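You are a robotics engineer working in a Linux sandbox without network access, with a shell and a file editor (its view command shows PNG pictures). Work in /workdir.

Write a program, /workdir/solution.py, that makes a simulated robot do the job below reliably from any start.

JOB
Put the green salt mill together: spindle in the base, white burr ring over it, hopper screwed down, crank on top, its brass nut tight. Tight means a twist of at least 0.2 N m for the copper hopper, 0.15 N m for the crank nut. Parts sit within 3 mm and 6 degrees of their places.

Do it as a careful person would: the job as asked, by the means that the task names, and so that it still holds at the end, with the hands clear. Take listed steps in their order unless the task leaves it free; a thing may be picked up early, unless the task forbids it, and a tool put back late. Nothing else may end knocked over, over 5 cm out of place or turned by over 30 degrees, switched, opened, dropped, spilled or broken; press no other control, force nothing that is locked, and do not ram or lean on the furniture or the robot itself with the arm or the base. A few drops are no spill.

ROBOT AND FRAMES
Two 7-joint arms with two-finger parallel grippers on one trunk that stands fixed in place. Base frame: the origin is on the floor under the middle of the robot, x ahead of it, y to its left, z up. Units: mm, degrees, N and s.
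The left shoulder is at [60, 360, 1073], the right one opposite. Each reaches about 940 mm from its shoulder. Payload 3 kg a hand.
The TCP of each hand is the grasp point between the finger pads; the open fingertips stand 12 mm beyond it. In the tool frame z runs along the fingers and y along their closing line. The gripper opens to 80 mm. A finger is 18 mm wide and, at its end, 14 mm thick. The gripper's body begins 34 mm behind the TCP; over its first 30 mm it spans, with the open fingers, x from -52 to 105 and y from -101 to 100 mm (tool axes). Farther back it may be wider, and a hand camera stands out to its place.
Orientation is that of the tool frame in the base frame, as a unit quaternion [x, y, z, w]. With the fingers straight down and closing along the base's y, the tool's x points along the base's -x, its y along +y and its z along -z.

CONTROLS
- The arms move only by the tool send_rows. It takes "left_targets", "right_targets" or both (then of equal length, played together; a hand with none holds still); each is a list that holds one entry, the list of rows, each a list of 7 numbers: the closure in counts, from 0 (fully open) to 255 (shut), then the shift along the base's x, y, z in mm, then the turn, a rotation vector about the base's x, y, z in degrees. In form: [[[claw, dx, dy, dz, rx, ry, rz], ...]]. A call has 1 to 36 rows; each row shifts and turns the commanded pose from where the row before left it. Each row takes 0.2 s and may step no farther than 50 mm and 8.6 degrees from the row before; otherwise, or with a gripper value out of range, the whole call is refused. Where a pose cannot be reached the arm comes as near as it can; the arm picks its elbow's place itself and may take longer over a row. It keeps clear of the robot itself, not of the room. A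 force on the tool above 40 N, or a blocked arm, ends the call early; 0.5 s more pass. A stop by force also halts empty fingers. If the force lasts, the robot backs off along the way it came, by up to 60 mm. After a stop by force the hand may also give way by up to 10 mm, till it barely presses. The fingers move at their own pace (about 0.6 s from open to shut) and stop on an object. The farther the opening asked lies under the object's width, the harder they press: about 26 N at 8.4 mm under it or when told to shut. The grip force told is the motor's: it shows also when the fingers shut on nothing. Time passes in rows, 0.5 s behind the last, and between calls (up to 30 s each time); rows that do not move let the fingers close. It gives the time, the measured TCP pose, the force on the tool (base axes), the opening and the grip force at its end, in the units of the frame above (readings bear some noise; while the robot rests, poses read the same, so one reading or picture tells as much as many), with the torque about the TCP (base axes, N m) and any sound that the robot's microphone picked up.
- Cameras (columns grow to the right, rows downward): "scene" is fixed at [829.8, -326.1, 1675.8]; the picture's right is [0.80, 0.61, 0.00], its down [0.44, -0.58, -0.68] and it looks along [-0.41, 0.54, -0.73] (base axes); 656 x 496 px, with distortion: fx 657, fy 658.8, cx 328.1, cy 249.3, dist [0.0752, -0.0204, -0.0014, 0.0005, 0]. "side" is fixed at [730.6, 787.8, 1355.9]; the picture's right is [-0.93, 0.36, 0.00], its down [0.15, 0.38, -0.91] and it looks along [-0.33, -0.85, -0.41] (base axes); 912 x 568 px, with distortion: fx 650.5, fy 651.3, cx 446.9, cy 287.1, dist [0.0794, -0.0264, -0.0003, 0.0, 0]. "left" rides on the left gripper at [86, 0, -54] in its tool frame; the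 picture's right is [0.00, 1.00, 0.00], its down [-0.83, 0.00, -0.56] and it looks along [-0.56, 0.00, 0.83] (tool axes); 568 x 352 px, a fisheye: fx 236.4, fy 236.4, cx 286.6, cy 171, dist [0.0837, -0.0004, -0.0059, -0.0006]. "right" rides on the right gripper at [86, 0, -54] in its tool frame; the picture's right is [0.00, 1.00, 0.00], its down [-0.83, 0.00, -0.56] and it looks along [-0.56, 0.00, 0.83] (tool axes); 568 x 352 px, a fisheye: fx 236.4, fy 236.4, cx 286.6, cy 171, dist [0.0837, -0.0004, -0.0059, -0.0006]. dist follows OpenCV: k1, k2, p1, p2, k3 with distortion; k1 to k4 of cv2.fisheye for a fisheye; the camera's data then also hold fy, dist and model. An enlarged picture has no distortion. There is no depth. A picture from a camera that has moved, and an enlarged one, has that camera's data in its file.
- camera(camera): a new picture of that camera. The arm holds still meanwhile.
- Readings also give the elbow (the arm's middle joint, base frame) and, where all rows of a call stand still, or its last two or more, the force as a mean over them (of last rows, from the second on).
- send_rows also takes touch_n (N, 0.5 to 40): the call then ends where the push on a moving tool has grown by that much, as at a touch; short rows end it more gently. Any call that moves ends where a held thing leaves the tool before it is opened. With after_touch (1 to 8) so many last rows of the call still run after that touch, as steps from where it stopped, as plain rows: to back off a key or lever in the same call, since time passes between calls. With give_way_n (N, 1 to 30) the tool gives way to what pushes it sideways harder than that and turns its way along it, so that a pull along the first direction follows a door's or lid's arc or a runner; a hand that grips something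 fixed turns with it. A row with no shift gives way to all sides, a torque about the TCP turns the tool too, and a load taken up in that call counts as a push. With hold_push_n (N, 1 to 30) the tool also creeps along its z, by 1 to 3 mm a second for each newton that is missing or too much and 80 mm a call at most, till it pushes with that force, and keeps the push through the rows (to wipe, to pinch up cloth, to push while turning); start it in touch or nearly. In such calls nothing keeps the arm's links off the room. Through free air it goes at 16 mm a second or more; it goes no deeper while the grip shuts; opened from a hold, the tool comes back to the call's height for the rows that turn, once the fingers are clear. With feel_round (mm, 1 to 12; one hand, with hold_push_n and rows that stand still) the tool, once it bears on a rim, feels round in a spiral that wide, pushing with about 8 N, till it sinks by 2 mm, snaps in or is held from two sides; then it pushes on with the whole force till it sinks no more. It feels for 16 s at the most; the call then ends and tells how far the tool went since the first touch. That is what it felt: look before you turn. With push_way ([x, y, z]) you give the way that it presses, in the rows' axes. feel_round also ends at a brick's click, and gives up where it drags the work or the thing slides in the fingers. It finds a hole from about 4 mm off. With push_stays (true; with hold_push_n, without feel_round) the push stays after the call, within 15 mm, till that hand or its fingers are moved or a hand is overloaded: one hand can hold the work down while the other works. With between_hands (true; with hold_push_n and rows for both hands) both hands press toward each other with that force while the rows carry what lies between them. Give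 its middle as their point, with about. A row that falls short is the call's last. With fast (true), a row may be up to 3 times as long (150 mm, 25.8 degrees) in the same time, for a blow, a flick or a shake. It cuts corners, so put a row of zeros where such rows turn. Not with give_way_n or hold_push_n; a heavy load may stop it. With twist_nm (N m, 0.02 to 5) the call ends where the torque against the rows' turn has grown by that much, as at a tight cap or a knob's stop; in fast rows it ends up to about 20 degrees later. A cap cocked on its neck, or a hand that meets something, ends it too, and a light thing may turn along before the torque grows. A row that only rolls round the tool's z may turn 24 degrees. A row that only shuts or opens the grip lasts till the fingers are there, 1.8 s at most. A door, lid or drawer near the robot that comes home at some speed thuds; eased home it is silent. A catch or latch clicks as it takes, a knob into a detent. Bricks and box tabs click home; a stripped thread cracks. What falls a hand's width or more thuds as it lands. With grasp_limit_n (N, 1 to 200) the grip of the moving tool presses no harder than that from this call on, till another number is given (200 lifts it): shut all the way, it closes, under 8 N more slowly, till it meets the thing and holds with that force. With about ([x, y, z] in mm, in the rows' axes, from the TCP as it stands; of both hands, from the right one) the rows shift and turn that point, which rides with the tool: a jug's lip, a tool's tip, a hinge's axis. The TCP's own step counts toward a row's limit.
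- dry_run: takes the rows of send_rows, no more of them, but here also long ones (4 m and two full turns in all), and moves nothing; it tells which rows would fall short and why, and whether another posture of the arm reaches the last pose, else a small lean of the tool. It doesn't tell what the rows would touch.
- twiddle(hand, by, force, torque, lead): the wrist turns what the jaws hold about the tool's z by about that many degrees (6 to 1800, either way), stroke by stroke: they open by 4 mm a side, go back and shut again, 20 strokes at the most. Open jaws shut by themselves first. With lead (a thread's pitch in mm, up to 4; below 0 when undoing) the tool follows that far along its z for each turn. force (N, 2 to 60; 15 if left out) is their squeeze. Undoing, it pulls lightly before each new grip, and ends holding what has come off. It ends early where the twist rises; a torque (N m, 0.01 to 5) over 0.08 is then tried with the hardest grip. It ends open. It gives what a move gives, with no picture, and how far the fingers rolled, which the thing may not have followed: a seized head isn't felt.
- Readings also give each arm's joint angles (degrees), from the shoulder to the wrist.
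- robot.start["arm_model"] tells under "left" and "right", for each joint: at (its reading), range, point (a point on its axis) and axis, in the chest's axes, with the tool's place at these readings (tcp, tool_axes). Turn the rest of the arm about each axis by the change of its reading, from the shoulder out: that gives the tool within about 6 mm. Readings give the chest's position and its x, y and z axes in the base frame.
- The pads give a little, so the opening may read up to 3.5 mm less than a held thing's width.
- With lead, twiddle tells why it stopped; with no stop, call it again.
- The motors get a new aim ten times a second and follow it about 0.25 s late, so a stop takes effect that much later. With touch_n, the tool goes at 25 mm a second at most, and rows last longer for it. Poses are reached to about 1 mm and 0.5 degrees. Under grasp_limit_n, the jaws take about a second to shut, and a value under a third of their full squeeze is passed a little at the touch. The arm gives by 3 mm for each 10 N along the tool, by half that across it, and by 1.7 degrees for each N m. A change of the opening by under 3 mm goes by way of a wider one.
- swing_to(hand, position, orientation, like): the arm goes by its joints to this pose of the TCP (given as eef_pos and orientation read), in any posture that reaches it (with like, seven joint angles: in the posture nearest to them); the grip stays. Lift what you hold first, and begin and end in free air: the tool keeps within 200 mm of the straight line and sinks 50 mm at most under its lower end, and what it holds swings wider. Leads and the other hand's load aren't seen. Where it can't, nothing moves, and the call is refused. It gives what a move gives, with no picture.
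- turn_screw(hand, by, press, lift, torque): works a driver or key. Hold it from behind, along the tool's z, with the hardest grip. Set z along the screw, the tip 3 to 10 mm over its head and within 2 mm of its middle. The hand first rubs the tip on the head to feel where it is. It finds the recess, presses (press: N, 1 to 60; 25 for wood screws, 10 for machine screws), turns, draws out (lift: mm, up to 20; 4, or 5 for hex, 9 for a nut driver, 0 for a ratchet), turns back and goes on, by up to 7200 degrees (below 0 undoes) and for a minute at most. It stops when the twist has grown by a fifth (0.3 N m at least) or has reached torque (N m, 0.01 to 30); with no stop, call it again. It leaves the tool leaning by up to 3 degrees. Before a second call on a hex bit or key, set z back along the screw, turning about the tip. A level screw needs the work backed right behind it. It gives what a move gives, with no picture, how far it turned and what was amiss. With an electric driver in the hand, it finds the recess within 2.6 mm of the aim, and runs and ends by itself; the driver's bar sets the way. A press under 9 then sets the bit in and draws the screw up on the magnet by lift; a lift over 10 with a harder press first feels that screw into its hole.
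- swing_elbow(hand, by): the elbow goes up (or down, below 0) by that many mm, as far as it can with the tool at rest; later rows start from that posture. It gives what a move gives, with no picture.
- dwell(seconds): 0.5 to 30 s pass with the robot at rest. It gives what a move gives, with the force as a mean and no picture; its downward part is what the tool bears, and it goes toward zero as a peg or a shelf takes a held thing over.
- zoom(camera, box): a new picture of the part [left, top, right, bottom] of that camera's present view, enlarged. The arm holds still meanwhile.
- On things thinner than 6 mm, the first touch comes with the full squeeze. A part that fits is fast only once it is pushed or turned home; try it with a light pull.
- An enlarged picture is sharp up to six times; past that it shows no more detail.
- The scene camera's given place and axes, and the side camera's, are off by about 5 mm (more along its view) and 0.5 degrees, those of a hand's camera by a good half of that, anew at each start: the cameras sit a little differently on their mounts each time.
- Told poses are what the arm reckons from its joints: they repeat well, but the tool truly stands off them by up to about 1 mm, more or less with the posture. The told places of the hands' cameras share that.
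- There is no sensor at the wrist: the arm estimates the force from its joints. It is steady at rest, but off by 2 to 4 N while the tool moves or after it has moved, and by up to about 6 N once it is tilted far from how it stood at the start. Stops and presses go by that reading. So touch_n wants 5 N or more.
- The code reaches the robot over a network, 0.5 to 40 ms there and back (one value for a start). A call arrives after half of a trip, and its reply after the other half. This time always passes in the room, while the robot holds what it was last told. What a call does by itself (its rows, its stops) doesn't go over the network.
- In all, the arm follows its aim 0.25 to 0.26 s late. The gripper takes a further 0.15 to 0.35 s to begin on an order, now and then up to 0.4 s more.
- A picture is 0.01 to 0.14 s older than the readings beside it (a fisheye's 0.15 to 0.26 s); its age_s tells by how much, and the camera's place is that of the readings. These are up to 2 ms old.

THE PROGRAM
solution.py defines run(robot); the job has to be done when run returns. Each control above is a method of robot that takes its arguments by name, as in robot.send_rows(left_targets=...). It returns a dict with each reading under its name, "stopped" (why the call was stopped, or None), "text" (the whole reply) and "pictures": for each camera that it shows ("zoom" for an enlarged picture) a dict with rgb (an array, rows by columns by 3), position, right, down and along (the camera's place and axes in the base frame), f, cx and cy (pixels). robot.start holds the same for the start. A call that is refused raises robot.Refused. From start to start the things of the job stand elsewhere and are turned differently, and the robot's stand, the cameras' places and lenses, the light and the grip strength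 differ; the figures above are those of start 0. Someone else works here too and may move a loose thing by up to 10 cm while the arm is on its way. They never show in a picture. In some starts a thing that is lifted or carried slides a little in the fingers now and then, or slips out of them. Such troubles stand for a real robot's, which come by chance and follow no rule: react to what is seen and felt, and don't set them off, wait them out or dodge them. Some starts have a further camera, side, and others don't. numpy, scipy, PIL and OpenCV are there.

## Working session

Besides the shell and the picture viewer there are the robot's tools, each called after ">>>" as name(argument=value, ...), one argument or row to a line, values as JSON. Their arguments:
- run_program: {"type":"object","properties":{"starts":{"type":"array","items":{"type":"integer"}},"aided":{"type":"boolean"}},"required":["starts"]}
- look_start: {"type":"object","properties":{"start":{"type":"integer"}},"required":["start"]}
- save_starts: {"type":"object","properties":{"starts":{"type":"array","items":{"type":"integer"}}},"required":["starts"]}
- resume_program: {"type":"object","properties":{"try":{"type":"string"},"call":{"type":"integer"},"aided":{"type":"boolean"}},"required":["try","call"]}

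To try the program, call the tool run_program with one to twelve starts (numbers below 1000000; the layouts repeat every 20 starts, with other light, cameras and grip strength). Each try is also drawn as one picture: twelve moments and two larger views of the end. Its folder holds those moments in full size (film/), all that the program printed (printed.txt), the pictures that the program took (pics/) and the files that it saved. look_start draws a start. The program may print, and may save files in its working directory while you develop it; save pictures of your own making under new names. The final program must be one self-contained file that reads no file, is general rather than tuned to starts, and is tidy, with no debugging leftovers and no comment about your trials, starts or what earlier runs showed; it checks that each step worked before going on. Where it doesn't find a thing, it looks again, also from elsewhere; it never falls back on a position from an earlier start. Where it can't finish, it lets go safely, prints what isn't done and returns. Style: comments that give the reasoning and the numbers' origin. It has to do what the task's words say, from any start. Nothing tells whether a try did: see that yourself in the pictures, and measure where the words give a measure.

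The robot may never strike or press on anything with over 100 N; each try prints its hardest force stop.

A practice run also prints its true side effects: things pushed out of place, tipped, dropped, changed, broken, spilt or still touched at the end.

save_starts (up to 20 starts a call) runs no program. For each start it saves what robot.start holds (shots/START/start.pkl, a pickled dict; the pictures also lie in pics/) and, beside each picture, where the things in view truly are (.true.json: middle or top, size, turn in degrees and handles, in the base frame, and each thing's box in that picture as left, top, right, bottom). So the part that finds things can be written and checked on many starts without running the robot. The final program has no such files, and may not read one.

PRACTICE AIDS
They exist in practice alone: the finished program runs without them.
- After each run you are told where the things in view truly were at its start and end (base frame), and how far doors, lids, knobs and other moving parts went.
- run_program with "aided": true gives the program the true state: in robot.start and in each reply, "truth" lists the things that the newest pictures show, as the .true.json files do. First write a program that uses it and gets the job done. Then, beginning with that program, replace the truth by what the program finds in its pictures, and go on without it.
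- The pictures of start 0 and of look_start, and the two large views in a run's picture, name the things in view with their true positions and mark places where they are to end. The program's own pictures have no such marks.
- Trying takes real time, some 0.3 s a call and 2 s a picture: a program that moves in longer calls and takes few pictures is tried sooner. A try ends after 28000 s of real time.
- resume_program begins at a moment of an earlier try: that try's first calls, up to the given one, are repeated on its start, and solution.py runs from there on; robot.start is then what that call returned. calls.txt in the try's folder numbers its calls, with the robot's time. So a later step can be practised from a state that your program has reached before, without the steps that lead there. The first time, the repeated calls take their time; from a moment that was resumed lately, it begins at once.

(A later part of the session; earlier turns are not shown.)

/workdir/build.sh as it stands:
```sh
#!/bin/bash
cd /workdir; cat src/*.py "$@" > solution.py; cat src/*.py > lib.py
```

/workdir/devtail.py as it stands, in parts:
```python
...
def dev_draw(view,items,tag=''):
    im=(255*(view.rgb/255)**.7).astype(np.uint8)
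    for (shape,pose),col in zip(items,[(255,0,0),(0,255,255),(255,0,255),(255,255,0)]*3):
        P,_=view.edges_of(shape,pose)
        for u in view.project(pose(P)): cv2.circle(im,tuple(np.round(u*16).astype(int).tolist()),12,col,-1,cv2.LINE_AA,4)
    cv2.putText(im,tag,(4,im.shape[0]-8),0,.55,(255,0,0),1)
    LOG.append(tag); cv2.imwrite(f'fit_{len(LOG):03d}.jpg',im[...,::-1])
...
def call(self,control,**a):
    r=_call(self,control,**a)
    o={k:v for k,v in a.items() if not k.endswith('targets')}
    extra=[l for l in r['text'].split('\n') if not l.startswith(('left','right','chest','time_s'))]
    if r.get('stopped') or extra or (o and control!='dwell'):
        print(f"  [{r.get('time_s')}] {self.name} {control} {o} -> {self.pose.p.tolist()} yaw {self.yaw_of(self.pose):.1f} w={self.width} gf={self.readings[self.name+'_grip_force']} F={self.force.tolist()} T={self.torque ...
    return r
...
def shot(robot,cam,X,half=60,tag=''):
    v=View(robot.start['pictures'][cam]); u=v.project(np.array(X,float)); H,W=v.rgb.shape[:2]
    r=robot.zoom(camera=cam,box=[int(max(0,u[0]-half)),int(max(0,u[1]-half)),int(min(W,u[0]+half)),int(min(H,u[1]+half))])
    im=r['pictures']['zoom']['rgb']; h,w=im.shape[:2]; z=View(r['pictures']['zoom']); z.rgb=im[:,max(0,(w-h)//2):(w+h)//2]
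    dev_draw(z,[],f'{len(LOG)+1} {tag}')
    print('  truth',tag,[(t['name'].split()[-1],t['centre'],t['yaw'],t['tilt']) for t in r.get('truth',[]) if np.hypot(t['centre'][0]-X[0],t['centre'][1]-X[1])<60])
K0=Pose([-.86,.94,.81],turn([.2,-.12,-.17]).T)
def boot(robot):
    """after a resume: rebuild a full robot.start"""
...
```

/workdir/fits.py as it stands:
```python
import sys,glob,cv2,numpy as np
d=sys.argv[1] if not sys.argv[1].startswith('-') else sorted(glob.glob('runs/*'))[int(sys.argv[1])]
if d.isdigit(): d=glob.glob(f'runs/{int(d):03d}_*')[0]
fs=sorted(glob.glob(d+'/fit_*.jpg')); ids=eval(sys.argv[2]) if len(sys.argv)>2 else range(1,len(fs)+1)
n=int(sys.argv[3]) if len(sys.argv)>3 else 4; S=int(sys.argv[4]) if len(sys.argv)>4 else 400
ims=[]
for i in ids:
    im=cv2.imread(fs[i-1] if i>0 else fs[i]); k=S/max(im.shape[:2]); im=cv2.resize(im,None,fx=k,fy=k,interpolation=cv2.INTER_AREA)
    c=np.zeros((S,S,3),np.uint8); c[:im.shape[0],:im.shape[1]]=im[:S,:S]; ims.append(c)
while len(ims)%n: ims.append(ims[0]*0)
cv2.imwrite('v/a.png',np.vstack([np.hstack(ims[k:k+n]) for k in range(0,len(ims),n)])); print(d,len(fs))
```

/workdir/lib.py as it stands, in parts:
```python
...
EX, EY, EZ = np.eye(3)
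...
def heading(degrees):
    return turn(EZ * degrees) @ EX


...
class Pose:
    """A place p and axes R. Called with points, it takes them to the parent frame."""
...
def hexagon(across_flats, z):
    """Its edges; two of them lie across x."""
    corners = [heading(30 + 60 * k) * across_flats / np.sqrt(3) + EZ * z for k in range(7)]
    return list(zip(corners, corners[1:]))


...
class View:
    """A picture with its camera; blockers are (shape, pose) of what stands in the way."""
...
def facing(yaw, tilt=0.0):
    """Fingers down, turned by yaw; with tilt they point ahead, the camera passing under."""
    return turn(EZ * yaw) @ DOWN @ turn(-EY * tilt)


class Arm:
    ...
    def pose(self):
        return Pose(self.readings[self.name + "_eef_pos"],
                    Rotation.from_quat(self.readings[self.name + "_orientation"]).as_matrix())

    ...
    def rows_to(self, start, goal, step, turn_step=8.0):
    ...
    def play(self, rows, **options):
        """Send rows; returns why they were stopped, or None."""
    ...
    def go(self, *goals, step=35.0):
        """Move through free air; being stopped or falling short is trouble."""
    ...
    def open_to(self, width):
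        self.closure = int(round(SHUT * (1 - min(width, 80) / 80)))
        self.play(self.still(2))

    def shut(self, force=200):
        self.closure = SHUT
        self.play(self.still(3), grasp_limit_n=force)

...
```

>>> resume_program(
  try="014_start0",
  call=170,
  aided=true,
)

```text
start 0: the program ran to its end; ended at 522 s after 19 calls; force stops 0; side effects: none; picture: runs/015_start0/film.png
truly, at the start (base frame, mm): salt mill base middle [527.0, 154.0, 953.0], turned -92.0 degrees; burr spindle middle [494.0, 262.0, 976.0], turned -29.0 degrees; burr ring middle [514.0, 5.0, 929.0], turned 69.0 degrees; mill crank middle [436.0, 176.0, 937.0], turned -89.0 degrees; copper hopper middle [589.0, 11.0, 955.0], turned 10.0 degrees; crank nut middle [603.0, 340.0, 926.0], turned -10.0 degrees; spindle block middle [597.0, 275.0, 928.0], turned -90.0 degrees
truly, at the end (base frame, mm): salt mill base middle [527.0, 155.0, 953.0], turned -100.0 degrees; burr spindle middle [527.0, 155.0, 1019.0], turned 12.0 degrees; mill crank middle [556.0, 123.0, 1073.0], turned -48.0 degrees; copper hopper middle [527.0, 155.0, 1015.0], turned -66.0 degrees; crank nut middle [527.0, 155.0, 1082.0], turned -16.0 degrees; spindle block middle [597.0, 275.0, 928.0], turned -90.0 degrees; dinner plate middle [795.0, 130.0, 930.0], turned -90.0 degrees; end drawer middle [625.0, 178.0, 770.0], slid to 0.0 (shut 0.0, open 400.0)
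truly, parts that move: end drawer slides from 0 (shut) to 400 (open) mm: 0 at the start, 0 to 0 on the way, 0 at the end; linen drawer slides from 0 (shut) to 400 (open) mm: 0 at the start, 0 to 0 on the way, 0 at the end
dle', [527.0, 156.0, 1019.0], 87.0, 1), ('crank', [565.0, 175.0, 1073.0], 27.0, 6), ('hopper', [527.0, 155.0, 1015.0], -66.0, 0), ('nut', [528.0, 156.0, 1082.0], -15.0, 1)]
  [408.5] left twiddle {'hand': 'left', 'by': 360, 'force': 15, 'torque': 0.25, 'lead': 1.0} -> [527.1, 155.3, 1087.8] yaw -180.8 w=37.0 gf=0.1 F=[-0.8, -0.4, -0.6] T=[0.07, 0.26, 0.2] | fingers rolled: 360.0 / strokes: 3
  truth twiddle [('base', [527.0, 155.0, 953.0], -100.0, 0), ('spindle', [527.0, 156.0, 1019.0], 134.0, 0), ('crank', [539.0, 197.0, 1073.0], 74.0, 6), ('hopper', [527.0, 155.0, 1015.0], -66.0, 0), ('nut', [527.0, 156.0, 1082.0], -15.0, 0)]
  [437.0] left twiddle {'hand': 'left', 'by': 360, 'force': 15, 'torque': 0.25, 'lead': 1.0} -> [526.3, 155.1, 1087.8] yaw -180.7 w=37.0 gf=0.0 F=[-0.9, -0.9, -0.2] T=[0.13, 0.03, 0.16] | fingers rolled: 360.0 / strokes: 3
  truth twiddle [('base', [527.0, 155.0, 953.0], -100.0, 0), ('spindle', [526.0, 156.0, 1019.0], -167.0, 1), ('crank', [498.0, 187.0, 1073.0], 133.0, 6), ('hopper', [527.0, 155.0, 1015.0], -66.0, 0), ('nut', [526.0, 156.0, 1082.0], -15.0, 1)]
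  [464.8] left twiddle {'hand': 'left', 'by': 360, 'force': 15, 'torque': 0.25, 'lead': 1.0} -> [527.0, 155.2, 1087.0] yaw -180.9 w=37.0 gf=0.1 F=[-1.1, -0.3, -0.5] T=[0.07, -0.03, 0.17] | fingers rolled: 360.0 / strokes: 3
  truth twiddle [('base', [527.0, 155.0, 953.0], -100.0, 0), ('spindle', [526.0, 155.0, 1019.0], -100.0, 1), ('crank', [486.0, 141.0, 1073.0], -160.0, 6), ('hopper', [527.0, 155.0, 1015.0], -66.0, 0), ('nut', [526.0, 155.0, 1082.0], -16.0, 1)]
  [493.1] left twiddle {'hand': 'left', 'by': 360, 'force': 15, 'torque': 0.25, 'lead': 1.0} -> [527.1, 154.8, 1087.0] yaw -180.8 w=36.0 gf=0.0 F=[-1.3, 0.2, -0.8] T=[-0.04, 0.04, 0.09] | fingers rolled: 360.0 / strokes: 3
  truth twiddle [('base', [527.0, 155.0, 953.0], -100.0, 0), ('spindle', [527.0, 155.0, 1019.0], -40.0, 0), ('crank', [519.0, 113.0, 1073.0], -100.0, 6), ('hopper', [527.0, 155.0, 1015.0], -66.0, 0), ('nut', [527.0, 154.0, 1082.0], -16.0, 0)]
  [522.4] left twiddle {'hand': 'left', 'by': 360, 'force': 15, 'torque': 0.25, 'lead': 1.0} -> [525.8, 156.2, 1086.5] yaw -180.7 w=37.0 gf=0.0 F=[-1.6, -0.6, 0.0] T=[0.01, -0.03, 0.23] | fingers rolled: 360.0 / strokes: 3
  truth twiddle [('base', [527.0, 155.0, 953.0], -100.0, 0), ('spindle', [527.0, 155.0, 1019.0], 12.0, 1), ('crank', [556.0, 123.0, 1073.0], -48.0, 6), ('hopper', [527.0, 155.0, 1015.0], -66.0, 0), ('nut', [527.0, 155.0, 1082.0], -16.0, 1)]
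```

```bash
cd /workdir && cat runs/015_start0/printed.txt | cut -c1-330; python3 fits.py -1; tail -3 runs/015_start0/calls.txt
```

```text
start keys ['stopped', 'text', 'time_s', 'chest position', 'chest axes', 'truth', 'pictures', 'arm_model']
  [353.2] left twiddle {'hand': 'left', 'by': 360, 'force': 15, 'torque': 0.25, 'lead': 1.0} -> [526.1, 155.0, 1087.6] yaw -180.3 w=37.0 gf=0.1 F=[-1.0, -0.9, 0.3] T=[-0.02, 0.11, 0.25] | fingers rolled: 360.0 / strokes: 3
  truth twiddle [('base', [527.0, 155.0, 953.0], -100.0, 0), ('spindle', [527.0, 155.0, 1019.0], 19.0, 1), ('crank', [559.0, 127.0, 1073.0], -41.0, 6), ('hopper', [527.0, 155.0, 1015.0], -66.0, 0), ('nut', [527.0, 154.0, 1083.0], -13.0, 1)]
  [381.0] left twiddle {'hand': 'left', 'by': 360, 'force': 15, 'torque': 0.25, 'lead': 1.0} -> [525.7, 155.5, 1087.7] yaw -180.7 w=37.0 gf=0.0 F=[0.3, -0.7, 0.5] T=[0.06, 0.09, 0.21] | fingers rolled: 360.0 / strokes: 3
  truth twiddle [('base', [527.0, 155.0, 953.0], -100.0, 0), ('spindle', [527.0, 156.0, 1019.0], 87.0, 1), ('crank', [565.0, 175.0, 1073.0], 27.0, 6), ('hopper', [527.0, 155.0, 1015.0], -66.0, 0), ('nut', [528.0, 156.0, 1082.0], -15.0, 1)]
  [408.5] left twiddle {'hand': 'left', 'by': 360, 'force': 15, 'torque': 0.25, 'lead': 1.0} -> [527.1, 155.3, 1087.8] yaw -180.8 w=37.0 gf=0.1 F=[-0.8, -0.4, -0.6] T=[0.07, 0.26, 0.2] | fingers rolled: 360.0 / strokes: 3
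  truth twiddle [('base', [527.0, 155.0, 953.0], -100.0, 0), ('spindle', [527.0, 156.0, 1019.0], 134.0, 0), ('crank', [539.0, 197.0, 1073.0], 74.0, 6), ('hopper', [527.0, 155.0, 1015.0], -66.0, 0), ('nut', [527.0, 156.0, 1082.0], -15.0, 0)]
  [437.0] left twiddle {'hand': 'left', 'by': 360, 'force': 15, 'torque': 0.25, 'lead': 1.0} -> [526.3, 155.1, 1087.8] yaw -180.7 w=37.0 gf=0.0 F=[-0.9, -0.9, -0.2] T=[0.13, 0.03, 0.16] | fingers rolled: 360.0 / strokes: 3
  truth twiddle [('base', [527.0, 155.0, 953.0], -100.0, 0), ('spindle', [526.0, 156.0, 1019.0], -167.0, 1), ('crank', [498.0, 187.0, 1073.0], 133.0, 6), ('hopper', [527.0, 155.0, 1015.0], -66.0, 0), ('nut', [526.0, 156.0, 1082.0], -15.0, 1)]
  [464.8] left twiddle {'hand': 'left', 'by': 360, 'force': 15, 'torque': 0.25, 'lead': 1.0} -> [527.0, 155.2, 1087.0] yaw -180.9 w=37.0 gf=0.1 F=[-1.1, -0.3, -0.5] T=[0.07, -0.03, 0.17] | fingers rolled: 360.0 / strokes: 3
  truth twiddle [('base', [527.0, 155.0, 953.0], -100.0, 0), ('spindle', [526.0, 155.0, 1019.0], -100.0, 1), ('crank', [486.0, 141.0, 1073.0], -160.0, 6), ('hopper', [527.0, 155.0, 1015.0], -66.0, 0), ('nut', [526.0, 155.0, 1082.0], -16.0, 1)]
  [493.1] left twiddle {'hand': 'left', 'by': 360, 'force': 15, 'torque': 0.25, 'lead': 1.0} -> [527.1, 154.8, 1087.0] yaw -180.8 w=36.0 gf=0.0 F=[-1.3, 0.2, -0.8] T=[-0.04, 0.04, 0.09] | fingers rolled: 360.0 / strokes: 3
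  truth twiddle [('base', [527.0, 155.0, 953.0], -100.0, 0), ('spindle', [527.0, 155.0, 1019.0], -40.0, 0), ('crank', [519.0, 113.0, 1073.0], -100.0, 6), ('hopper', [527.0, 155.0, 1015.0], -66.0, 0), ('nut', [527.0, 154.0, 1082.0], -16.0, 0)]
  [522.4] left twiddle {'hand': 'left', 'by': 360, 'force': 15, 'torque': 0.25, 'lead': 1.0} -> [525.8, 156.2, 1086.5] yaw -180.7 w=37.0 gf=0.0 F=[-1.6, -0.6, 0.0] T=[0.01, -0.03, 0.23] | fingers rolled: 360.0 / strokes: 3
  truth twiddle [('base', [527.0, 155.0, 953.0], -100.0, 0), ('spindle', [527.0, 155.0, 1019.0], 12.0, 1), ('crank', [556.0, 123.0, 1073.0], -48.0, 6), ('hopper', [527.0, 155.0, 1015.0], -66.0, 0), ('nut', [527.0, 155.0, 1082.0], -16.0, 1)]
runs/015_start0 7
187 493.1 s zoom
188 522.4 s twiddle
189 522.4 s zoom
```

View /workdir/v/a.png

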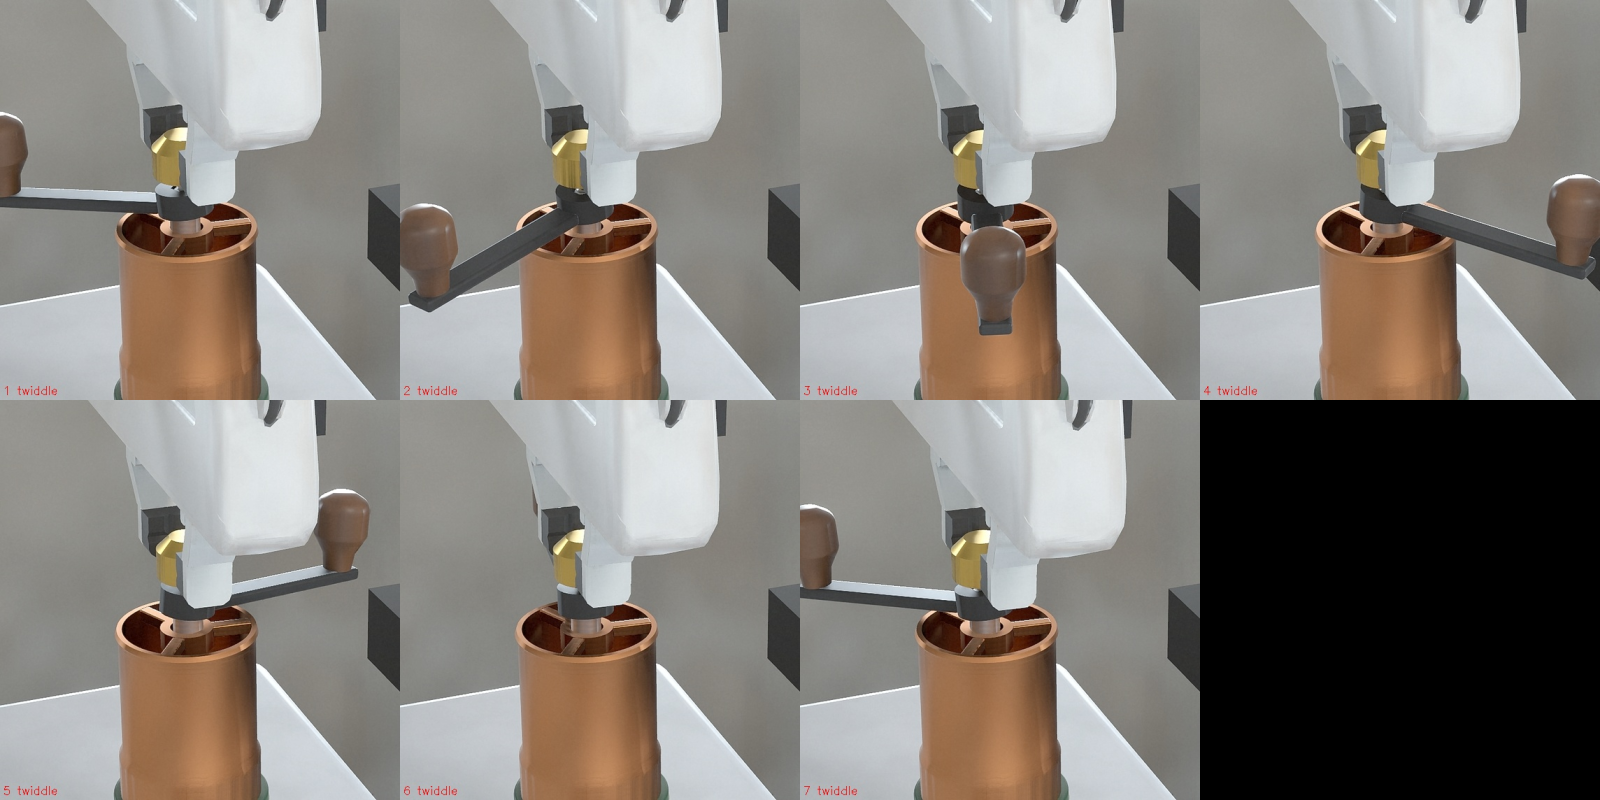

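```bash
cd /workdir
cat > e6.py <<'EOF'
def run(robot):
    L,Rr=boot(robot); L.mount=L.mount@K0
    B=np.array([526.6,155.5,918]); d=-101
    print(robot.start['arm_model']['right'])
    def fork(r,z=161): return Pose(B+heading(d)*r+EZ*z,facing(d+180,90))
    rows=Rr.rows_to(Rr.aim,fork(170,230),2000,720)
    print(robot.dry_run(right_targets=[[[float(v) for v in r] for r in rows]])['text'])
    Rr.open_to(50)
    Rr.go(fork(170,230)); print(Rr.readings['right_joint angles'],Rr.readings['right_elbow'])
    Rr.go(fork(130)); Rr.go(fork(82),step=12);print(Rr.readings['right_joint angles'],Rr.readings['right_elbow'],Rr.pose.p,Rr.force)
    Rr.open_to(26)
    shot(robot,'side',B+EZ*140,200,'fork'); shot(robot,'scene',B+EZ*140,200,'fork')
    dev_draw(View(robot.camera(camera='right')['pictures']['right']),[],'right')
    for k in range(7):
        r=L.call('twiddle',hand='left',by=360,force=15,torque=0.25,lead=1.0); print(Rr.force)
        shot(robot,'side',B+EZ*140,70,'twiddle')
        if 'stop' in r['text']: break
    dev_draw(View(robot.camera(camera='right')['pictures']['right']),[],'right')
EOF
./build.sh devtail.py e6.py
```

```text
(no output)
```

>>> resume_program(
  try="014_start0",
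  call=170,
  aided=true,
)

```text
start 0: the program ran to its end; ended at 532 s after 29 calls; force stops 0; side effects: none; picture: runs/016_start0/film.png
truly, at the start (base frame, mm): salt mill base middle [527.0, 154.0, 953.0], turned -92.0 degrees; burr spindle middle [494.0, 262.0, 976.0], turned -29.0 degrees; burr ring middle [514.0, 5.0, 929.0], turned 69.0 degrees; mill crank middle [436.0, 176.0, 937.0], turned -89.0 degrees; copper hopper middle [589.0, 11.0, 955.0], turned 10.0 degrees; crank nut middle [603.0, 340.0, 926.0], turned -10.0 degrees; spindle block middle [597.0, 275.0, 928.0], turned -90.0 degrees
truly, at the end (base frame, mm): salt mill base middle [527.0, 155.0, 953.0], turned -100.0 degrees; burr spindle middle [527.0, 155.0, 1019.0], turned -50.0 degrees; mill crank middle [518.0, 115.0, 1077.0], turned -103.0 degrees; copper hopper middle [527.0, 155.0, 1015.0], turned -66.0 degrees; crank nut middle [527.0, 154.0, 1077.0], turned -83.0 degrees; spindle block middle [597.0, 275.0, 928.0], turned -90.0 degrees; dinner plate middle [795.0, 130.0, 930.0], turned -90.0 degrees
truly, parts that move: end drawer slides from 0 (shut) to 400 (open) mm: 0 at the start, 0 to 0 on the way, 0 at the end
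7.0, 154.0, 1081.0], -7.0, 1)]
  [420.4] left twiddle {'hand': 'left', 'by': 360, 'force': 15, 'torque': 0.25, 'lead': 1.0} -> [527.2, 154.8, 1085.8] yaw -180.6 w=36.5 gf=0.0 F=[-0.6, -1.1, 0.3] T=[-0.07, -0.02, 0.16] | fingers rolled: 360.0 / strokes: 3
[ 0.9 -4.2 -2.7]
  truth twiddle [('base', [527.0, 155.0, 953.0], -100.0, 0), ('spindle', [527.0, 155.0, 1019.0], -43.0, 1), ('crank', [518.0, 114.0, 1073.0], -103.0, 6), ('hopper', [527.0, 155.0, 1015.0], -66.0, 0), ('nut', [527.0, 154.0, 1080.0], -5.0, 1)]
  [449.4] left twiddle {'hand': 'left', 'by': 360, 'force': 15, 'torque': 0.25, 'lead': 1.0} -> [526.3, 155.8, 1084.5] yaw -180.0 w=36.5 gf=0.1 F=[-0.6, -1.5, -0.3] T=[0.02, 0.05, 0.03] | fingers rolled: 360.0 / strokes: 3
[ 1.5 -3.6 -2.6]
  truth twiddle [('base', [527.0, 155.0, 953.0], -100.0, 0), ('spindle', [527.0, 155.0, 1019.0], -44.0, 0), ('crank', [518.0, 114.0, 1074.0], -103.0, 5), ('hopper', [527.0, 155.0, 1015.0], -66.0, 0), ('nut', [527.0, 155.0, 1079.0], -1.0, 0)]
  [478.1] left twiddle {'hand': 'left', 'by': 360, 'force': 15, 'torque': 0.25, 'lead': 1.0} -> [526.5, 155.6, 1083.7] yaw -180.3 w=37.5 gf=0.1 F=[-1.4, -0.1, 0.7] T=[0.1, 0.03, 0.13] | fingers rolled: 360.0 / strokes: 3
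[ 2.2 -3.6 -2.5]
  truth twiddle [('base', [527.0, 155.0, 953.0], -100.0, 0), ('spindle', [527.0, 155.0, 1019.0], -45.0, 1), ('crank', [517.0, 114.0, 1074.0], -103.0, 4), ('hopper', [527.0, 155.0, 1015.0], -66.0, 0), ('nut', [527.0, 154.0, 1078.0], 2.0, 1)]
  [507.0] left twiddle {'hand': 'left', 'by': 360, 'force': 15, 'torque': 0.25, 'lead': 1.0} -> [526.9, 155.1, 1082.7] yaw -180.5 w=37.5 gf=0.0 F=[-1.8, -0.3, 0.9] T=[0.07, 0.12, 0.25] | fingers rolled: 360.0 / strokes: 3
[ 1.8 -2.7 -2.7]
  truth twiddle [('base', [527.0, 155.0, 953.0], -100.0, 0), ('spindle', [527.0, 155.0, 1019.0], -51.0, 0), ('crank', [518.0, 115.0, 1077.0], -103.0, 1), ('hopper', [527.0, 155.0, 1015.0], -66.0, 0), ('nut', [527.0, 154.0, 1077.0], 5.0, 0)]
  [532.4] left twiddle {'hand': 'left', 'by': 360, 'force': 15, 'torque': 0.25, 'lead': 1.0} -> [527.2, 155.5, 1082.4] yaw -68.8 w=36.8 gf=0.0 F=[-1.7, -0.4, -0.1] T=[0.01, -0.11, 0.01] | fingers rolled: 59.0 / strokes: 3 / stopped: the twist at the wrist rose to the torque asked for
[ 2.7 -3.7 -2.4]
  truth twiddle [('base', [527.0, 155.0, 953.0], -100.0, 0), ('spindle', [527.0, 155.0, 1019.0], -50.0, 1), ('crank', [518.0, 115.0, 1077.0], -103.0, 1), ('hopper', [527.0, 155.0, 1015.0], -66.0, 0), ('nut', [527.0, 154.0, 1077.0], -83.0, 1)]
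```

```bash
cd /workdir && cat runs/016_start0/printed.txt | cut -c1-1330; python3 fits.py -1; tail -3 runs/016_start0/calls.txt
```

```text
start keys ['stopped', 'text', 'time_s', 'chest position', 'chest axes', 'truth', 'pictures', 'arm_model']
{'at': [14.11, -7.75, 5.12, 108.11, 0.7, 79.58, 19.06], 'range': [[-164.0, 164.0], [-99.0, 99.0], [-164.0, 164.0], [6.0, 174.0], [-164.0, 164.0], [-33.0, 179.0], [-209.0, 119.0]], 'point': [[60.0, -360.0, 0.0], [60.0, -360.0, 0.0], [18.7, -370.4, 313.1], [95.9, -343.4, 324.2], [466.6, -214.3, 336.1], [466.6, -214.3, 336.1], [549.8, -185.5, 229.1]], 'axis': [[0.0, 0.0, 1.0], [-0.2438, 0.9698, 0.0], [-0.1307, -0.0329, 0.9909], [-0.3286, 0.9444, -0.012], [0.9297, 0.3211, -0.1804], [-0.3265, 0.9452, 0.0], [0.0005, 0.0002, -1.0]], 'slides': [False, False, False, False, False, False, False], 'tcp': [549.9, -185.5, 129.1], 'tool_axes': [[-1.0, 0.0, -0.0005], [0.0, 1.0, 0.0002], [0.0005, 0.0002, -1.0]]}
every row is in reach
[63.9, -13.0, -36.9, 140.3, 112.6, 56.5, -139.5] [100.9, -387.8, 1396.1]
[66.2, 6.8, -33.2, 131.8, 127.4, 63.9, -144.9] [144.0, -281.0, 1379.0] [ 509.7   74.8 1079.1] [ 1.6 -3.5 -1.8]
  truth fork [('base', [527.0, 155.0, 953.0], -100.0, 0), ('spindle', [527.0, 156.0, 1019.0], -40.0, 0), ('crank', [519.0, 114.0, 1074.0], -101.0, 6), ('hopper', [527.0, 155.0, 1015.0], -66.0, 0), ('nut', [527.0, 156.0, 1083.0], -11.0, 0)]
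  truth fork [('base', [527.0, 155.0, 953.0], -100.0, 0), ('spindle', [527.0, 156.0, 1019.0], -40.0, 0), ('crank', [519.0, 114.0, 1074.0], -101.0, 6), ('hopper', [527.0, 155.0, 1015.0], -66.0, 0), ('nut', [527.0, 156.0, 1083.0], -11.0, 0)]
  [363.4] left twiddle {'hand': 'left', 'by': 360, 'force': 15, 'torque': 0.25, 'lead': 1.0} -> [526.4, 155.0, 1087.0] yaw -180.3 w=36.2 gf=0.1 F=[-0.6, -1.3, 0.2] T=[0.23, 0.16, 0.2] | fingers rolled: 360.0 / strokes: 3
[ 2.3 -3.9 -1.8]
  truth twiddle [('base', [527.0, 155.0, 953.0], -100.0, 0), ('spindle', [527.0, 155.0, 1019.0], -43.0, 1), ('crank', [517.0, 114.0, 1073.0], -103.0, 6), ('hopper', [527.0, 155.0, 1015.0], -66.0, 0), ('nut', [527.0, 154.0, 1082.0], -10.0, 1)]
  [391.4] left twiddle {'hand': 'left', 'by': 360, 'force': 15, 'torque': 0.25, 'lead': 1.0} -> [526.3, 155.0, 1086.2] yaw -180.3 w=36.2 gf=0.0 F=[-1.7, -0.6, -0.1] T=[0.04, 0.07, 0.09] | fingers rolled: 360.0 / strokes: 3
[ 1.9 -3.2 -1.9]
  truth twiddle [('base', [527.0, 155.0, 953.0], -100.0, 0), ('spindle', [527.0, 155.0, 1019.0], -44.0, 1), ('crank', [517.0, 114.0, 1073.0], -103.0, 6), ('hopper', [527.0, 155.0, 1015.0], -66.0, 0), ('nut', [527.0, 154.0, 1081.0], -7.0, 1)]
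  [420.4] left twiddle {'hand': 'left', 'by': 360, 'force': 15, 'torque': 0.25, 'lead': 1.0} -> [527.2, 154.8, 1085.8] yaw -180.6 w=36.5 gf=0.0 F=[-0.6, -1.1, 0.3] T=[-0.07, -0.02, 0.16] | fingers rolled: 360.0 / strokes: 3
[ 0.9 -4.2 -2.7]
  truth twiddle [('base', [527.0, 155.0, 953.0], -100.0, 0), ('spindle', [527.0, 155.0, 1019.0], -43.0, 1), ('crank', [518.0, 114.0, 1073.0], -103.0, 6), ('hopper', [527.0, 155.0, 1015.0], -66.0, 0), ('nut', [527.0, 154.0, 1080.0], -5.0, 1)]
  [449.4] left twiddle {'hand': 'left', 'by': 360, 'force': 15, 'torque': 0.25, 'lead': 1.0} -> [526.3, 155.8, 1084.5] yaw -180.0 w=36.5 gf=0.1 F=[-0.6, -1.5, -0.3] T=[0.02, 0.05, 0.03] | fingers rolled: 360.0 / strokes: 3
[ 1.5 -3.6 -2.6]
  truth twiddle [('base', [527.0, 155.0, 953.0], -100.0, 0), ('spindle', [527.0, 155.0, 1019.0], -44.0, 0), ('crank', [518.0, 114.0, 1074.0], -103.0, 5), ('hopper', [527.0, 155.0, 1015.0], -66.0, 0), ('nut', [527.0, 155.0, 1079.0], -1.0, 0)]
  [478.1] left twiddle {'hand': 'left', 'by': 360, 'force': 15, 'torque': 0.25, 'lead': 1.0} -> [526.5, 155.6, 1083.7] yaw -180.3 w=37.5 gf=0.1 F=[-1.4, -0.1, 0.7] T=[0.1, 0.03, 0.13] | fingers rolled: 360.0 / strokes: 3
[ 2.2 -3.6 -2.5]
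  truth twiddle [('base', [527.0, 155.0, 953.0], -100.0, 0), ('spindle', [527.0, 155.0, 1019.0], -45.0, 1), ('crank', [517.0, 114.0, 1074.0], -103.0, 4), ('hopper', [527.0, 155.0, 1015.0], -66.0, 0), ('nut', [527.0, 154.0, 1078.0], 2.0, 1)]
  [507.0] left twiddle {'hand': 'left', 'by': 360, 'force': 15, 'torque': 0.25, 'lead': 1.0} -> [526.9, 155.1, 1082.7] yaw -180.5 w=37.5 gf=0.0 F=[-1.8, -0.3, 0.9] T=[0.07, 0.12, 0.25] | fingers rolled: 360.0 / strokes: 3
[ 1.8 -2.7 -2.7]
  truth twiddle [('base', [527.0, 155.0, 953.0], -100.0, 0), ('spindle', [527.0, 155.0, 1019.0], -51.0, 0), ('crank', [518.0, 115.0, 1077.0], -103.0, 1), ('hopper', [527.0, 155.0, 1015.0], -66.0, 0), ('nut', [527.0, 154.0, 1077.0], 5.0, 0)]
  [532.4] left twiddle {'hand': 'left', 'by': 360, 'force': 15, 'torque': 0.25, 'lead': 1.0} -> [527.2, 155.5, 1082.4] yaw -68.8 w=36.8 gf=0.0 F=[-1.7, -0.4, -0.1] T=[0.01, -0.11, 0.01] | fingers rolled: 59.0 / strokes: 3 / stopped: the twist at the wrist rose to the torque asked for
[ 2.7 -3.7 -2.4]
  truth twiddle [('base', [527.0, 155.0, 953.0], -100.0, 0), ('spindle', [527.0, 155.0, 1019.0], -50.0, 1), ('crank', [518.0, 115.0, 1077.0], -103.0, 1), ('hopper', [527.0, 155.0, 1015.0], -66.0, 0), ('nut', [527.0, 154.0, 1077.0], -83.0, 1)]
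runs/016_start0 11
197 532.4 s twiddle
198 532.4 s zoom
199 532.5 s camera
```

View /workdir/v/a.png

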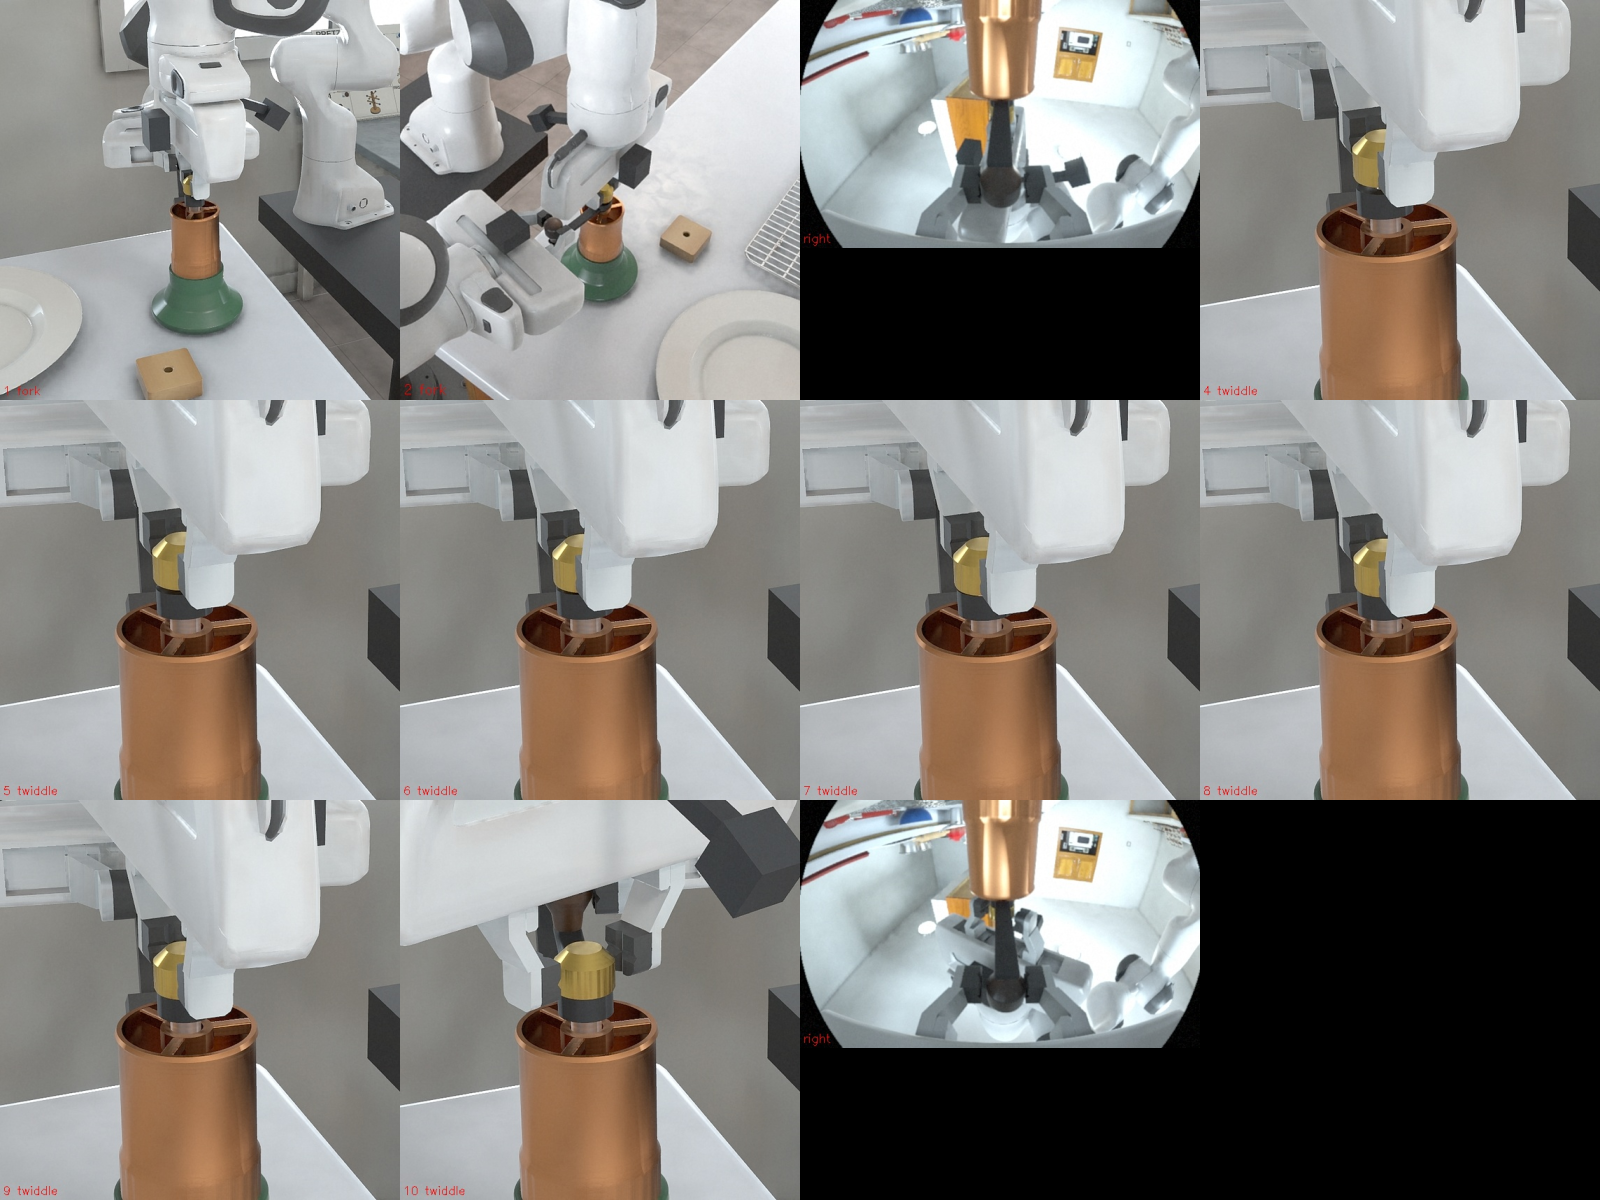

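```bash
cd /workdir
cat > e7.py <<'EOF'
def run(robot):
    L,Rr=boot(robot); L.mount=L.mount@K0
    B=np.array([526.6,155.5,918]); d=-101; t=heading(d+90)
    def fk():
        r=L.call('dwell',seconds=1.5); return round(float(np.array(r['right_mean force'])@t*0.08),3)
    print('fork idle',fk(),L.torque)
    L.shut(); print('shut',fk(),L.torque)
    for k in range(8):
        L.play([[255,0,0,0,0,0,-3]]); print('roll',3*k+3,fk(),L.torque,L.width)
    shot(robot,'side',B+EZ*140,70,'rolled')
    for k in range(12):
        L.play([[255,0,0,0,0,0,3]]); print('unroll',3*k+3,fk(),L.torque)
    shot(robot,'side',B+EZ*140,70,'unrolled')
    L.open_to(36);print('open',fk(),L.torque)
    for tq in (0.3,0.45,0.6,1.0):
        r=L.call('twiddle',hand='left',by=120,force=15,torque=tq,lead=1.0); print(fk())
        shot(robot,'side',B+EZ*140,70,'twiddle')
EOF
./build.sh devtail.py e7.py
```

```text
(no output)
```

>>> resume_program(
  try="016_start0",
  call=197,
  aided=true,
)

```text
start 0: the program ran to its end; ended at 663 s after 64 calls; force stops 0; side effects: none; picture: runs/017_start0/film.png
truly, at the start (base frame, mm): salt mill base middle [527.0, 154.0, 953.0], turned -92.0 degrees; burr spindle middle [494.0, 262.0, 976.0], turned -29.0 degrees; burr ring middle [514.0, 5.0, 929.0], turned 69.0 degrees; mill crank middle [436.0, 176.0, 937.0], turned -89.0 degrees; copper hopper middle [589.0, 11.0, 955.0], turned 10.0 degrees; crank nut middle [603.0, 340.0, 926.0], turned -10.0 degrees; spindle block middle [597.0, 275.0, 928.0], turned -90.0 degrees
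truly, at the end (base frame, mm): salt mill base middle [527.0, 155.0, 953.0], turned -100.0 degrees; burr spindle middle [527.0, 155.0, 1019.0], turned -51.0 degrees; mill crank middle [518.0, 115.0, 1077.0], turned -103.0 degrees; copper hopper middle [527.0, 155.0, 1015.0], turned -66.0 degrees; crank nut middle [527.0, 155.0, 1077.0], turned -83.0 degrees; spindle block middle [597.0, 275.0, 928.0], turned -90.0 degrees; dinner plate middle [795.0, 130.0, 930.0], turned -90.0 degrees
truly, parts that move: end drawer slides from 0 (shut) to 400 (open) mm: 0 at the start, 0 to 0 on the way, 0 at the end
6 -0.03]
unroll 9 0.468 [0.02 0.04 0.06]
unroll 12 0.396 [0.03 0.01 0.16]
unroll 15 0.363 [0.03 0.09 0.19]
unroll 18 0.398 [0.06 0.1  0.14]
unroll 21 0.392 [-0.04  0.06  0.04]
unroll 24 0.371 [ 0.28  0.08 -0.05]
unroll 27 0.364 [ 0.28  0.22 -0.08]
unroll 30 0.388 [ 0.11  0.29 -0.02]
unroll 33 0.35 [ 0.2  -0.02  0.08]
unroll 36 0.344 [0.14 0.07 0.11]
  truth unrolled [('base', [527.0, 155.0, 953.0], -100.0, 0), ('spindle', [527.0, 155.0, 1019.0], -48.0, 0), ('crank', [520.0, 115.0, 1077.0], -101.0, 0), ('hopper', [527.0, 155.0, 1015.0], -66.0, 0), ('nut', [527.0, 155.0, 1077.0], -73.0, 0)]
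open 0.235 [0.16 0.1  0.22]
  [606.4] left twiddle {'hand': 'left', 'by': 120, 'force': 15, 'torque': 0.3, 'lead': 1.0} -> [528.2, 155.4, 1082.2] yaw -177.0 w=36.5 gf=0.1 F=[0.3, 0.0, 0.3] T=[0.01, 0.27, 0.28] | fingers rolled: 120.0 / strokes: 2
0.36
  truth twiddle [('base', [527.0, 155.0, 953.0], -100.0, 0), ('spindle', [527.0, 155.0, 1019.0], -51.0, 0), ('crank', [518.0, 115.0, 1077.0], -103.0, 0), ('hopper', [527.0, 155.0, 1015.0], -66.0, 0), ('nut', [527.0, 154.0, 1077.0], -81.0, 0)]
  [624.2] left twiddle {'hand': 'left', 'by': 120, 'force': 15, 'torque': 0.45, 'lead': 1.0} -> [528.2, 155.8, 1081.5] yaw -177.1 w=36.5 gf=0.0 F=[0.2, 0.2, 0.2] T=[-0.15, 0.03, 0.12] | fingers rolled: 120.0 / strokes: 2
0.291
  truth twiddle [('base', [527.0, 155.0, 953.0], -100.0, 0), ('spindle', [527.0, 155.0, 1019.0], -51.0, 0), ('crank', [518.0, 115.0, 1077.0], -103.0, 0), ('hopper', [527.0, 155.0, 1015.0], -66.0, 0), ('nut', [527.0, 154.0, 1077.0], -81.0, 0)]
  [642.4] left twiddle {'hand': 'left', 'by': 120, 'force': 15, 'torque': 0.6, 'lead': 1.0} -> [528.2, 155.5, 1080.8] yaw -176.7 w=36.5 gf=0.0 F=[-0.6, -1.1, -0.5] T=[0.09, 0.39, 0.08] | fingers rolled: 120.0 / strokes: 2
0.294
  truth twiddle [('base', [527.0, 155.0, 953.0], -100.0, 0), ('spindle', [527.0, 155.0, 1019.0], -51.0, 0), ('crank', [518.0, 115.0, 1077.0], -103.0, 0), ('hopper', [527.0, 155.0, 1015.0], -66.0, 0), ('nut', [527.0, 155.0, 1077.0], -83.0, 0)]
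  [660.6] left twiddle {'hand': 'left', 'by': 120, 'force': 15, 'torque': 1.0, 'lead': 1.0} -> [527.9, 155.4, 1080.7] yaw -176.6 w=37.5 gf=0.0 F=[-0.1, -1.3, 0.9] T=[0.04, 0.12, 0.23] | fingers rolled: 120.0 / strokes: 2
0.2
  truth twiddle [('base', [527.0, 155.0, 953.0], -100.0, 0), ('spindle', [527.0, 155.0, 1019.0], -51.0, 0), ('crank', [518.0, 115.0, 1077.0], -103.0, 0), ('hopper', [527.0, 155.0, 1015.0], -66.0, 0), ('nut', [527.0, 155.0, 1077.0], -83.0, 0)]
```

```bash
cd /workdir && cat runs/017_start0/printed.txt | cut -c1-430
```

```text
start keys ['stopped', 'text', 'time_s', 'chest position', 'chest axes', 'fingers rolled', 'strokes', 'truth', 'pictures', 'arm_model']
fork idle 0.257 [ 0.   -0.09  0.04]
  [537.1] left send_rows {'grasp_limit_n': 200} -> [527.2, 155.4, 1082.3] yaw -68.8 w=22.8 gf=26.4 F=[-0.7, -0.3, 0.1] T=[0.01, -0.04, 0.02] | 
shut 0.265 [ 0.03 -0.02  0.01]
roll 3 0.091 [0.09 0.11 0.3 ] 22.8
roll 6 0.063 [0.03 0.13 0.36] 22.8
roll 9 0.033 [-0.04 -0.04  0.32] 22.8
roll 12 0.056 [0.13 0.04 0.4 ] 22.8
roll 15 0.116 [-0.02  0.    0.3 ] 22.8
roll 18 0.094 [0.17 0.06 0.37] 22.8
roll 21 0.073 [0.06 0.16 0.45] 22.8
roll 24 0.052 [0.01 0.11 0.32] 22.8
  truth rolled [('base', [527.0, 155.0, 953.0], -100.0, 0), ('spindle', [527.0, 155.0, 1019.0], -52.0, 1), ('crank', [518.0, 115.0, 1077.0], -104.0, 1), ('hopper', [527.0, 155.0, 1015.0], -66.0, 0), ('nut', [528.0, 155.0, 1077.0], -106.0, 1)]
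unroll 3 0.264 [-0.09  0.08  0.11]
unroll 6 0.434 [-0.02  0.06 -0.03]
unroll 9 0.468 [0.02 0.04 0.06]
unroll 12 0.396 [0.03 0.01 0.16]
unroll 15 0.363 [0.03 0.09 0.19]
unroll 18 0.398 [0.06 0.1  0.14]
unroll 21 0.392 [-0.04  0.06  0.04]
unroll 24 0.371 [ 0.28  0.08 -0.05]
unroll 27 0.364 [ 0.28  0.22 -0.08]
unroll 30 0.388 [ 0.11  0.29 -0.02]
unroll 33 0.35 [ 0.2  -0.02  0.08]
unroll 36 0.344 [0.14 0.07 0.11]
  truth unrolled [('base', [527.0, 155.0, 953.0], -100.0, 0), ('spindle', [527.0, 155.0, 1019.0], -48.0, 0), ('crank', [520.0, 115.0, 1077.0], -101.0, 0), ('hopper', [527.0, 155.0, 1015.0], -66.0, 0), ('nut', [527.0, 155.0, 1077.0], -73.0, 0)]
open 0.235 [0.16 0.1  0.22]
  [606.4] left twiddle {'hand': 'left', 'by': 120, 'force': 15, 'torque': 0.3, 'lead': 1.0} -> [528.2, 155.4, 1082.2] yaw -177.0 w=36.5 gf=0.1 F=[0.3, 0.0, 0.3] T=[0.01, 0.27, 0.28] | fingers rolled: 120.0 / strokes: 2
0.36
  truth twiddle [('base', [527.0, 155.0, 953.0], -100.0, 0), ('spindle', [527.0, 155.0, 1019.0], -51.0, 0), ('crank', [518.0, 115.0, 1077.0], -103.0, 0), ('hopper', [527.0, 155.0, 1015.0], -66.0, 0), ('nut', [527.0, 154.0, 1077.0], -81.0, 0)]
  [624.2] left twiddle {'hand': 'left', 'by': 120, 'force': 15, 'torque': 0.45, 'lead': 1.0} -> [528.2, 155.8, 1081.5] yaw -177.1 w=36.5 gf=0.0 F=[0.2, 0.2, 0.2] T=[-0.15, 0.03, 0.12] | fingers rolled: 120.0 / strokes: 2
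0.291
  truth twiddle [('base', [527.0, 155.0, 953.0], -100.0, 0), ('spindle', [527.0, 155.0, 1019.0], -51.0, 0), ('crank', [518.0, 115.0, 1077.0], -103.0, 0), ('hopper', [527.0, 155.0, 1015.0], -66.0, 0), ('nut', [527.0, 154.0, 1077.0], -81.0, 0)]
  [642.4] left twiddle {'hand': 'left', 'by': 120, 'force': 15, 'torque': 0.6, 'lead': 1.0} -> [528.2, 155.5, 1080.8] yaw -176.7 w=36.5 gf=0.0 F=[-0.6, -1.1, -0.5] T=[0.09, 0.39, 0.08] | fingers rolled: 120.0 / strokes: 2
0.294
  truth twiddle [('base', [527.0, 155.0, 953.0], -100.0, 0), ('spindle', [527.0, 155.0, 1019.0], -51.0, 0), ('crank', [518.0, 115.0, 1077.0], -103.0, 0), ('hopper', [527.0, 155.0, 1015.0], -66.0, 0), ('nut', [527.0, 155.0, 1077.0], -83.0, 0)]
  [660.6] left twiddle {'hand': 'left', 'by': 120, 'force': 15, 'torque': 1.0, 'lead': 1.0} -> [527.9, 155.4, 1080.7] yaw -176.6 w=37.5 gf=0.0 F=[-0.1, -1.3, 0.9] T=[0.04, 0.12, 0.23] | fingers rolled: 120.0 / strokes: 2
0.2
  truth twiddle [('base', [527.0, 155.0, 953.0], -100.0, 0), ('spindle', [527.0, 155.0, 1019.0], -51.0, 0), ('crank', [518.0, 115.0, 1077.0], -103.0, 0), ('hopper', [527.0, 155.0, 1015.0], -66.0, 0), ('nut', [527.0, 155.0, 1077.0], -83.0, 0)]
```

```bash
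cd /workdir && cat > e8.py <<'EOF'
def run(robot):
    L,Rr=boot(robot); L.mount=L.mount@K0
    B=np.array([526.6,155.5,918]); d=-101; t=heading(d+90)
    def fk():
        r=L.call('dwell',seconds=2); return round(float(np.array(r['right_mean force'])@t*0.08),3)
    def tr():
        r=robot.camera(camera='side'); T={t['name'].split()[-1]:t['yaw'] for t in r['truth']}; return T.get('nut'),T.get('spindle'),T.get('crank')
    L.play([[L.closure,0,0,0,0,0,20]]*6)
    print('fork idle',fk(),fk(),L.torque,tr())
    L.shut(); print('shut',fk(),L.torque)
    for k in range(14):
        L.play([[255,0,0,0,0,0,-7.5]]*2); print('roll',15*k+15,fk(),L.torque,L.width,tr())
    L.open_to(36);print('open',fk(),fk(),L.torque,tr())
    L.shut()
    for k in range(14):
        L.play([[255,0,0,0,0,0,7.5]]*2); print('unroll',15*k+15,fk(),L.torque,tr())
    L.open_to(36);print('open',fk(),L.torque)
EOF
./build.sh devtail.py e8.py
```

```text
(no output)
```

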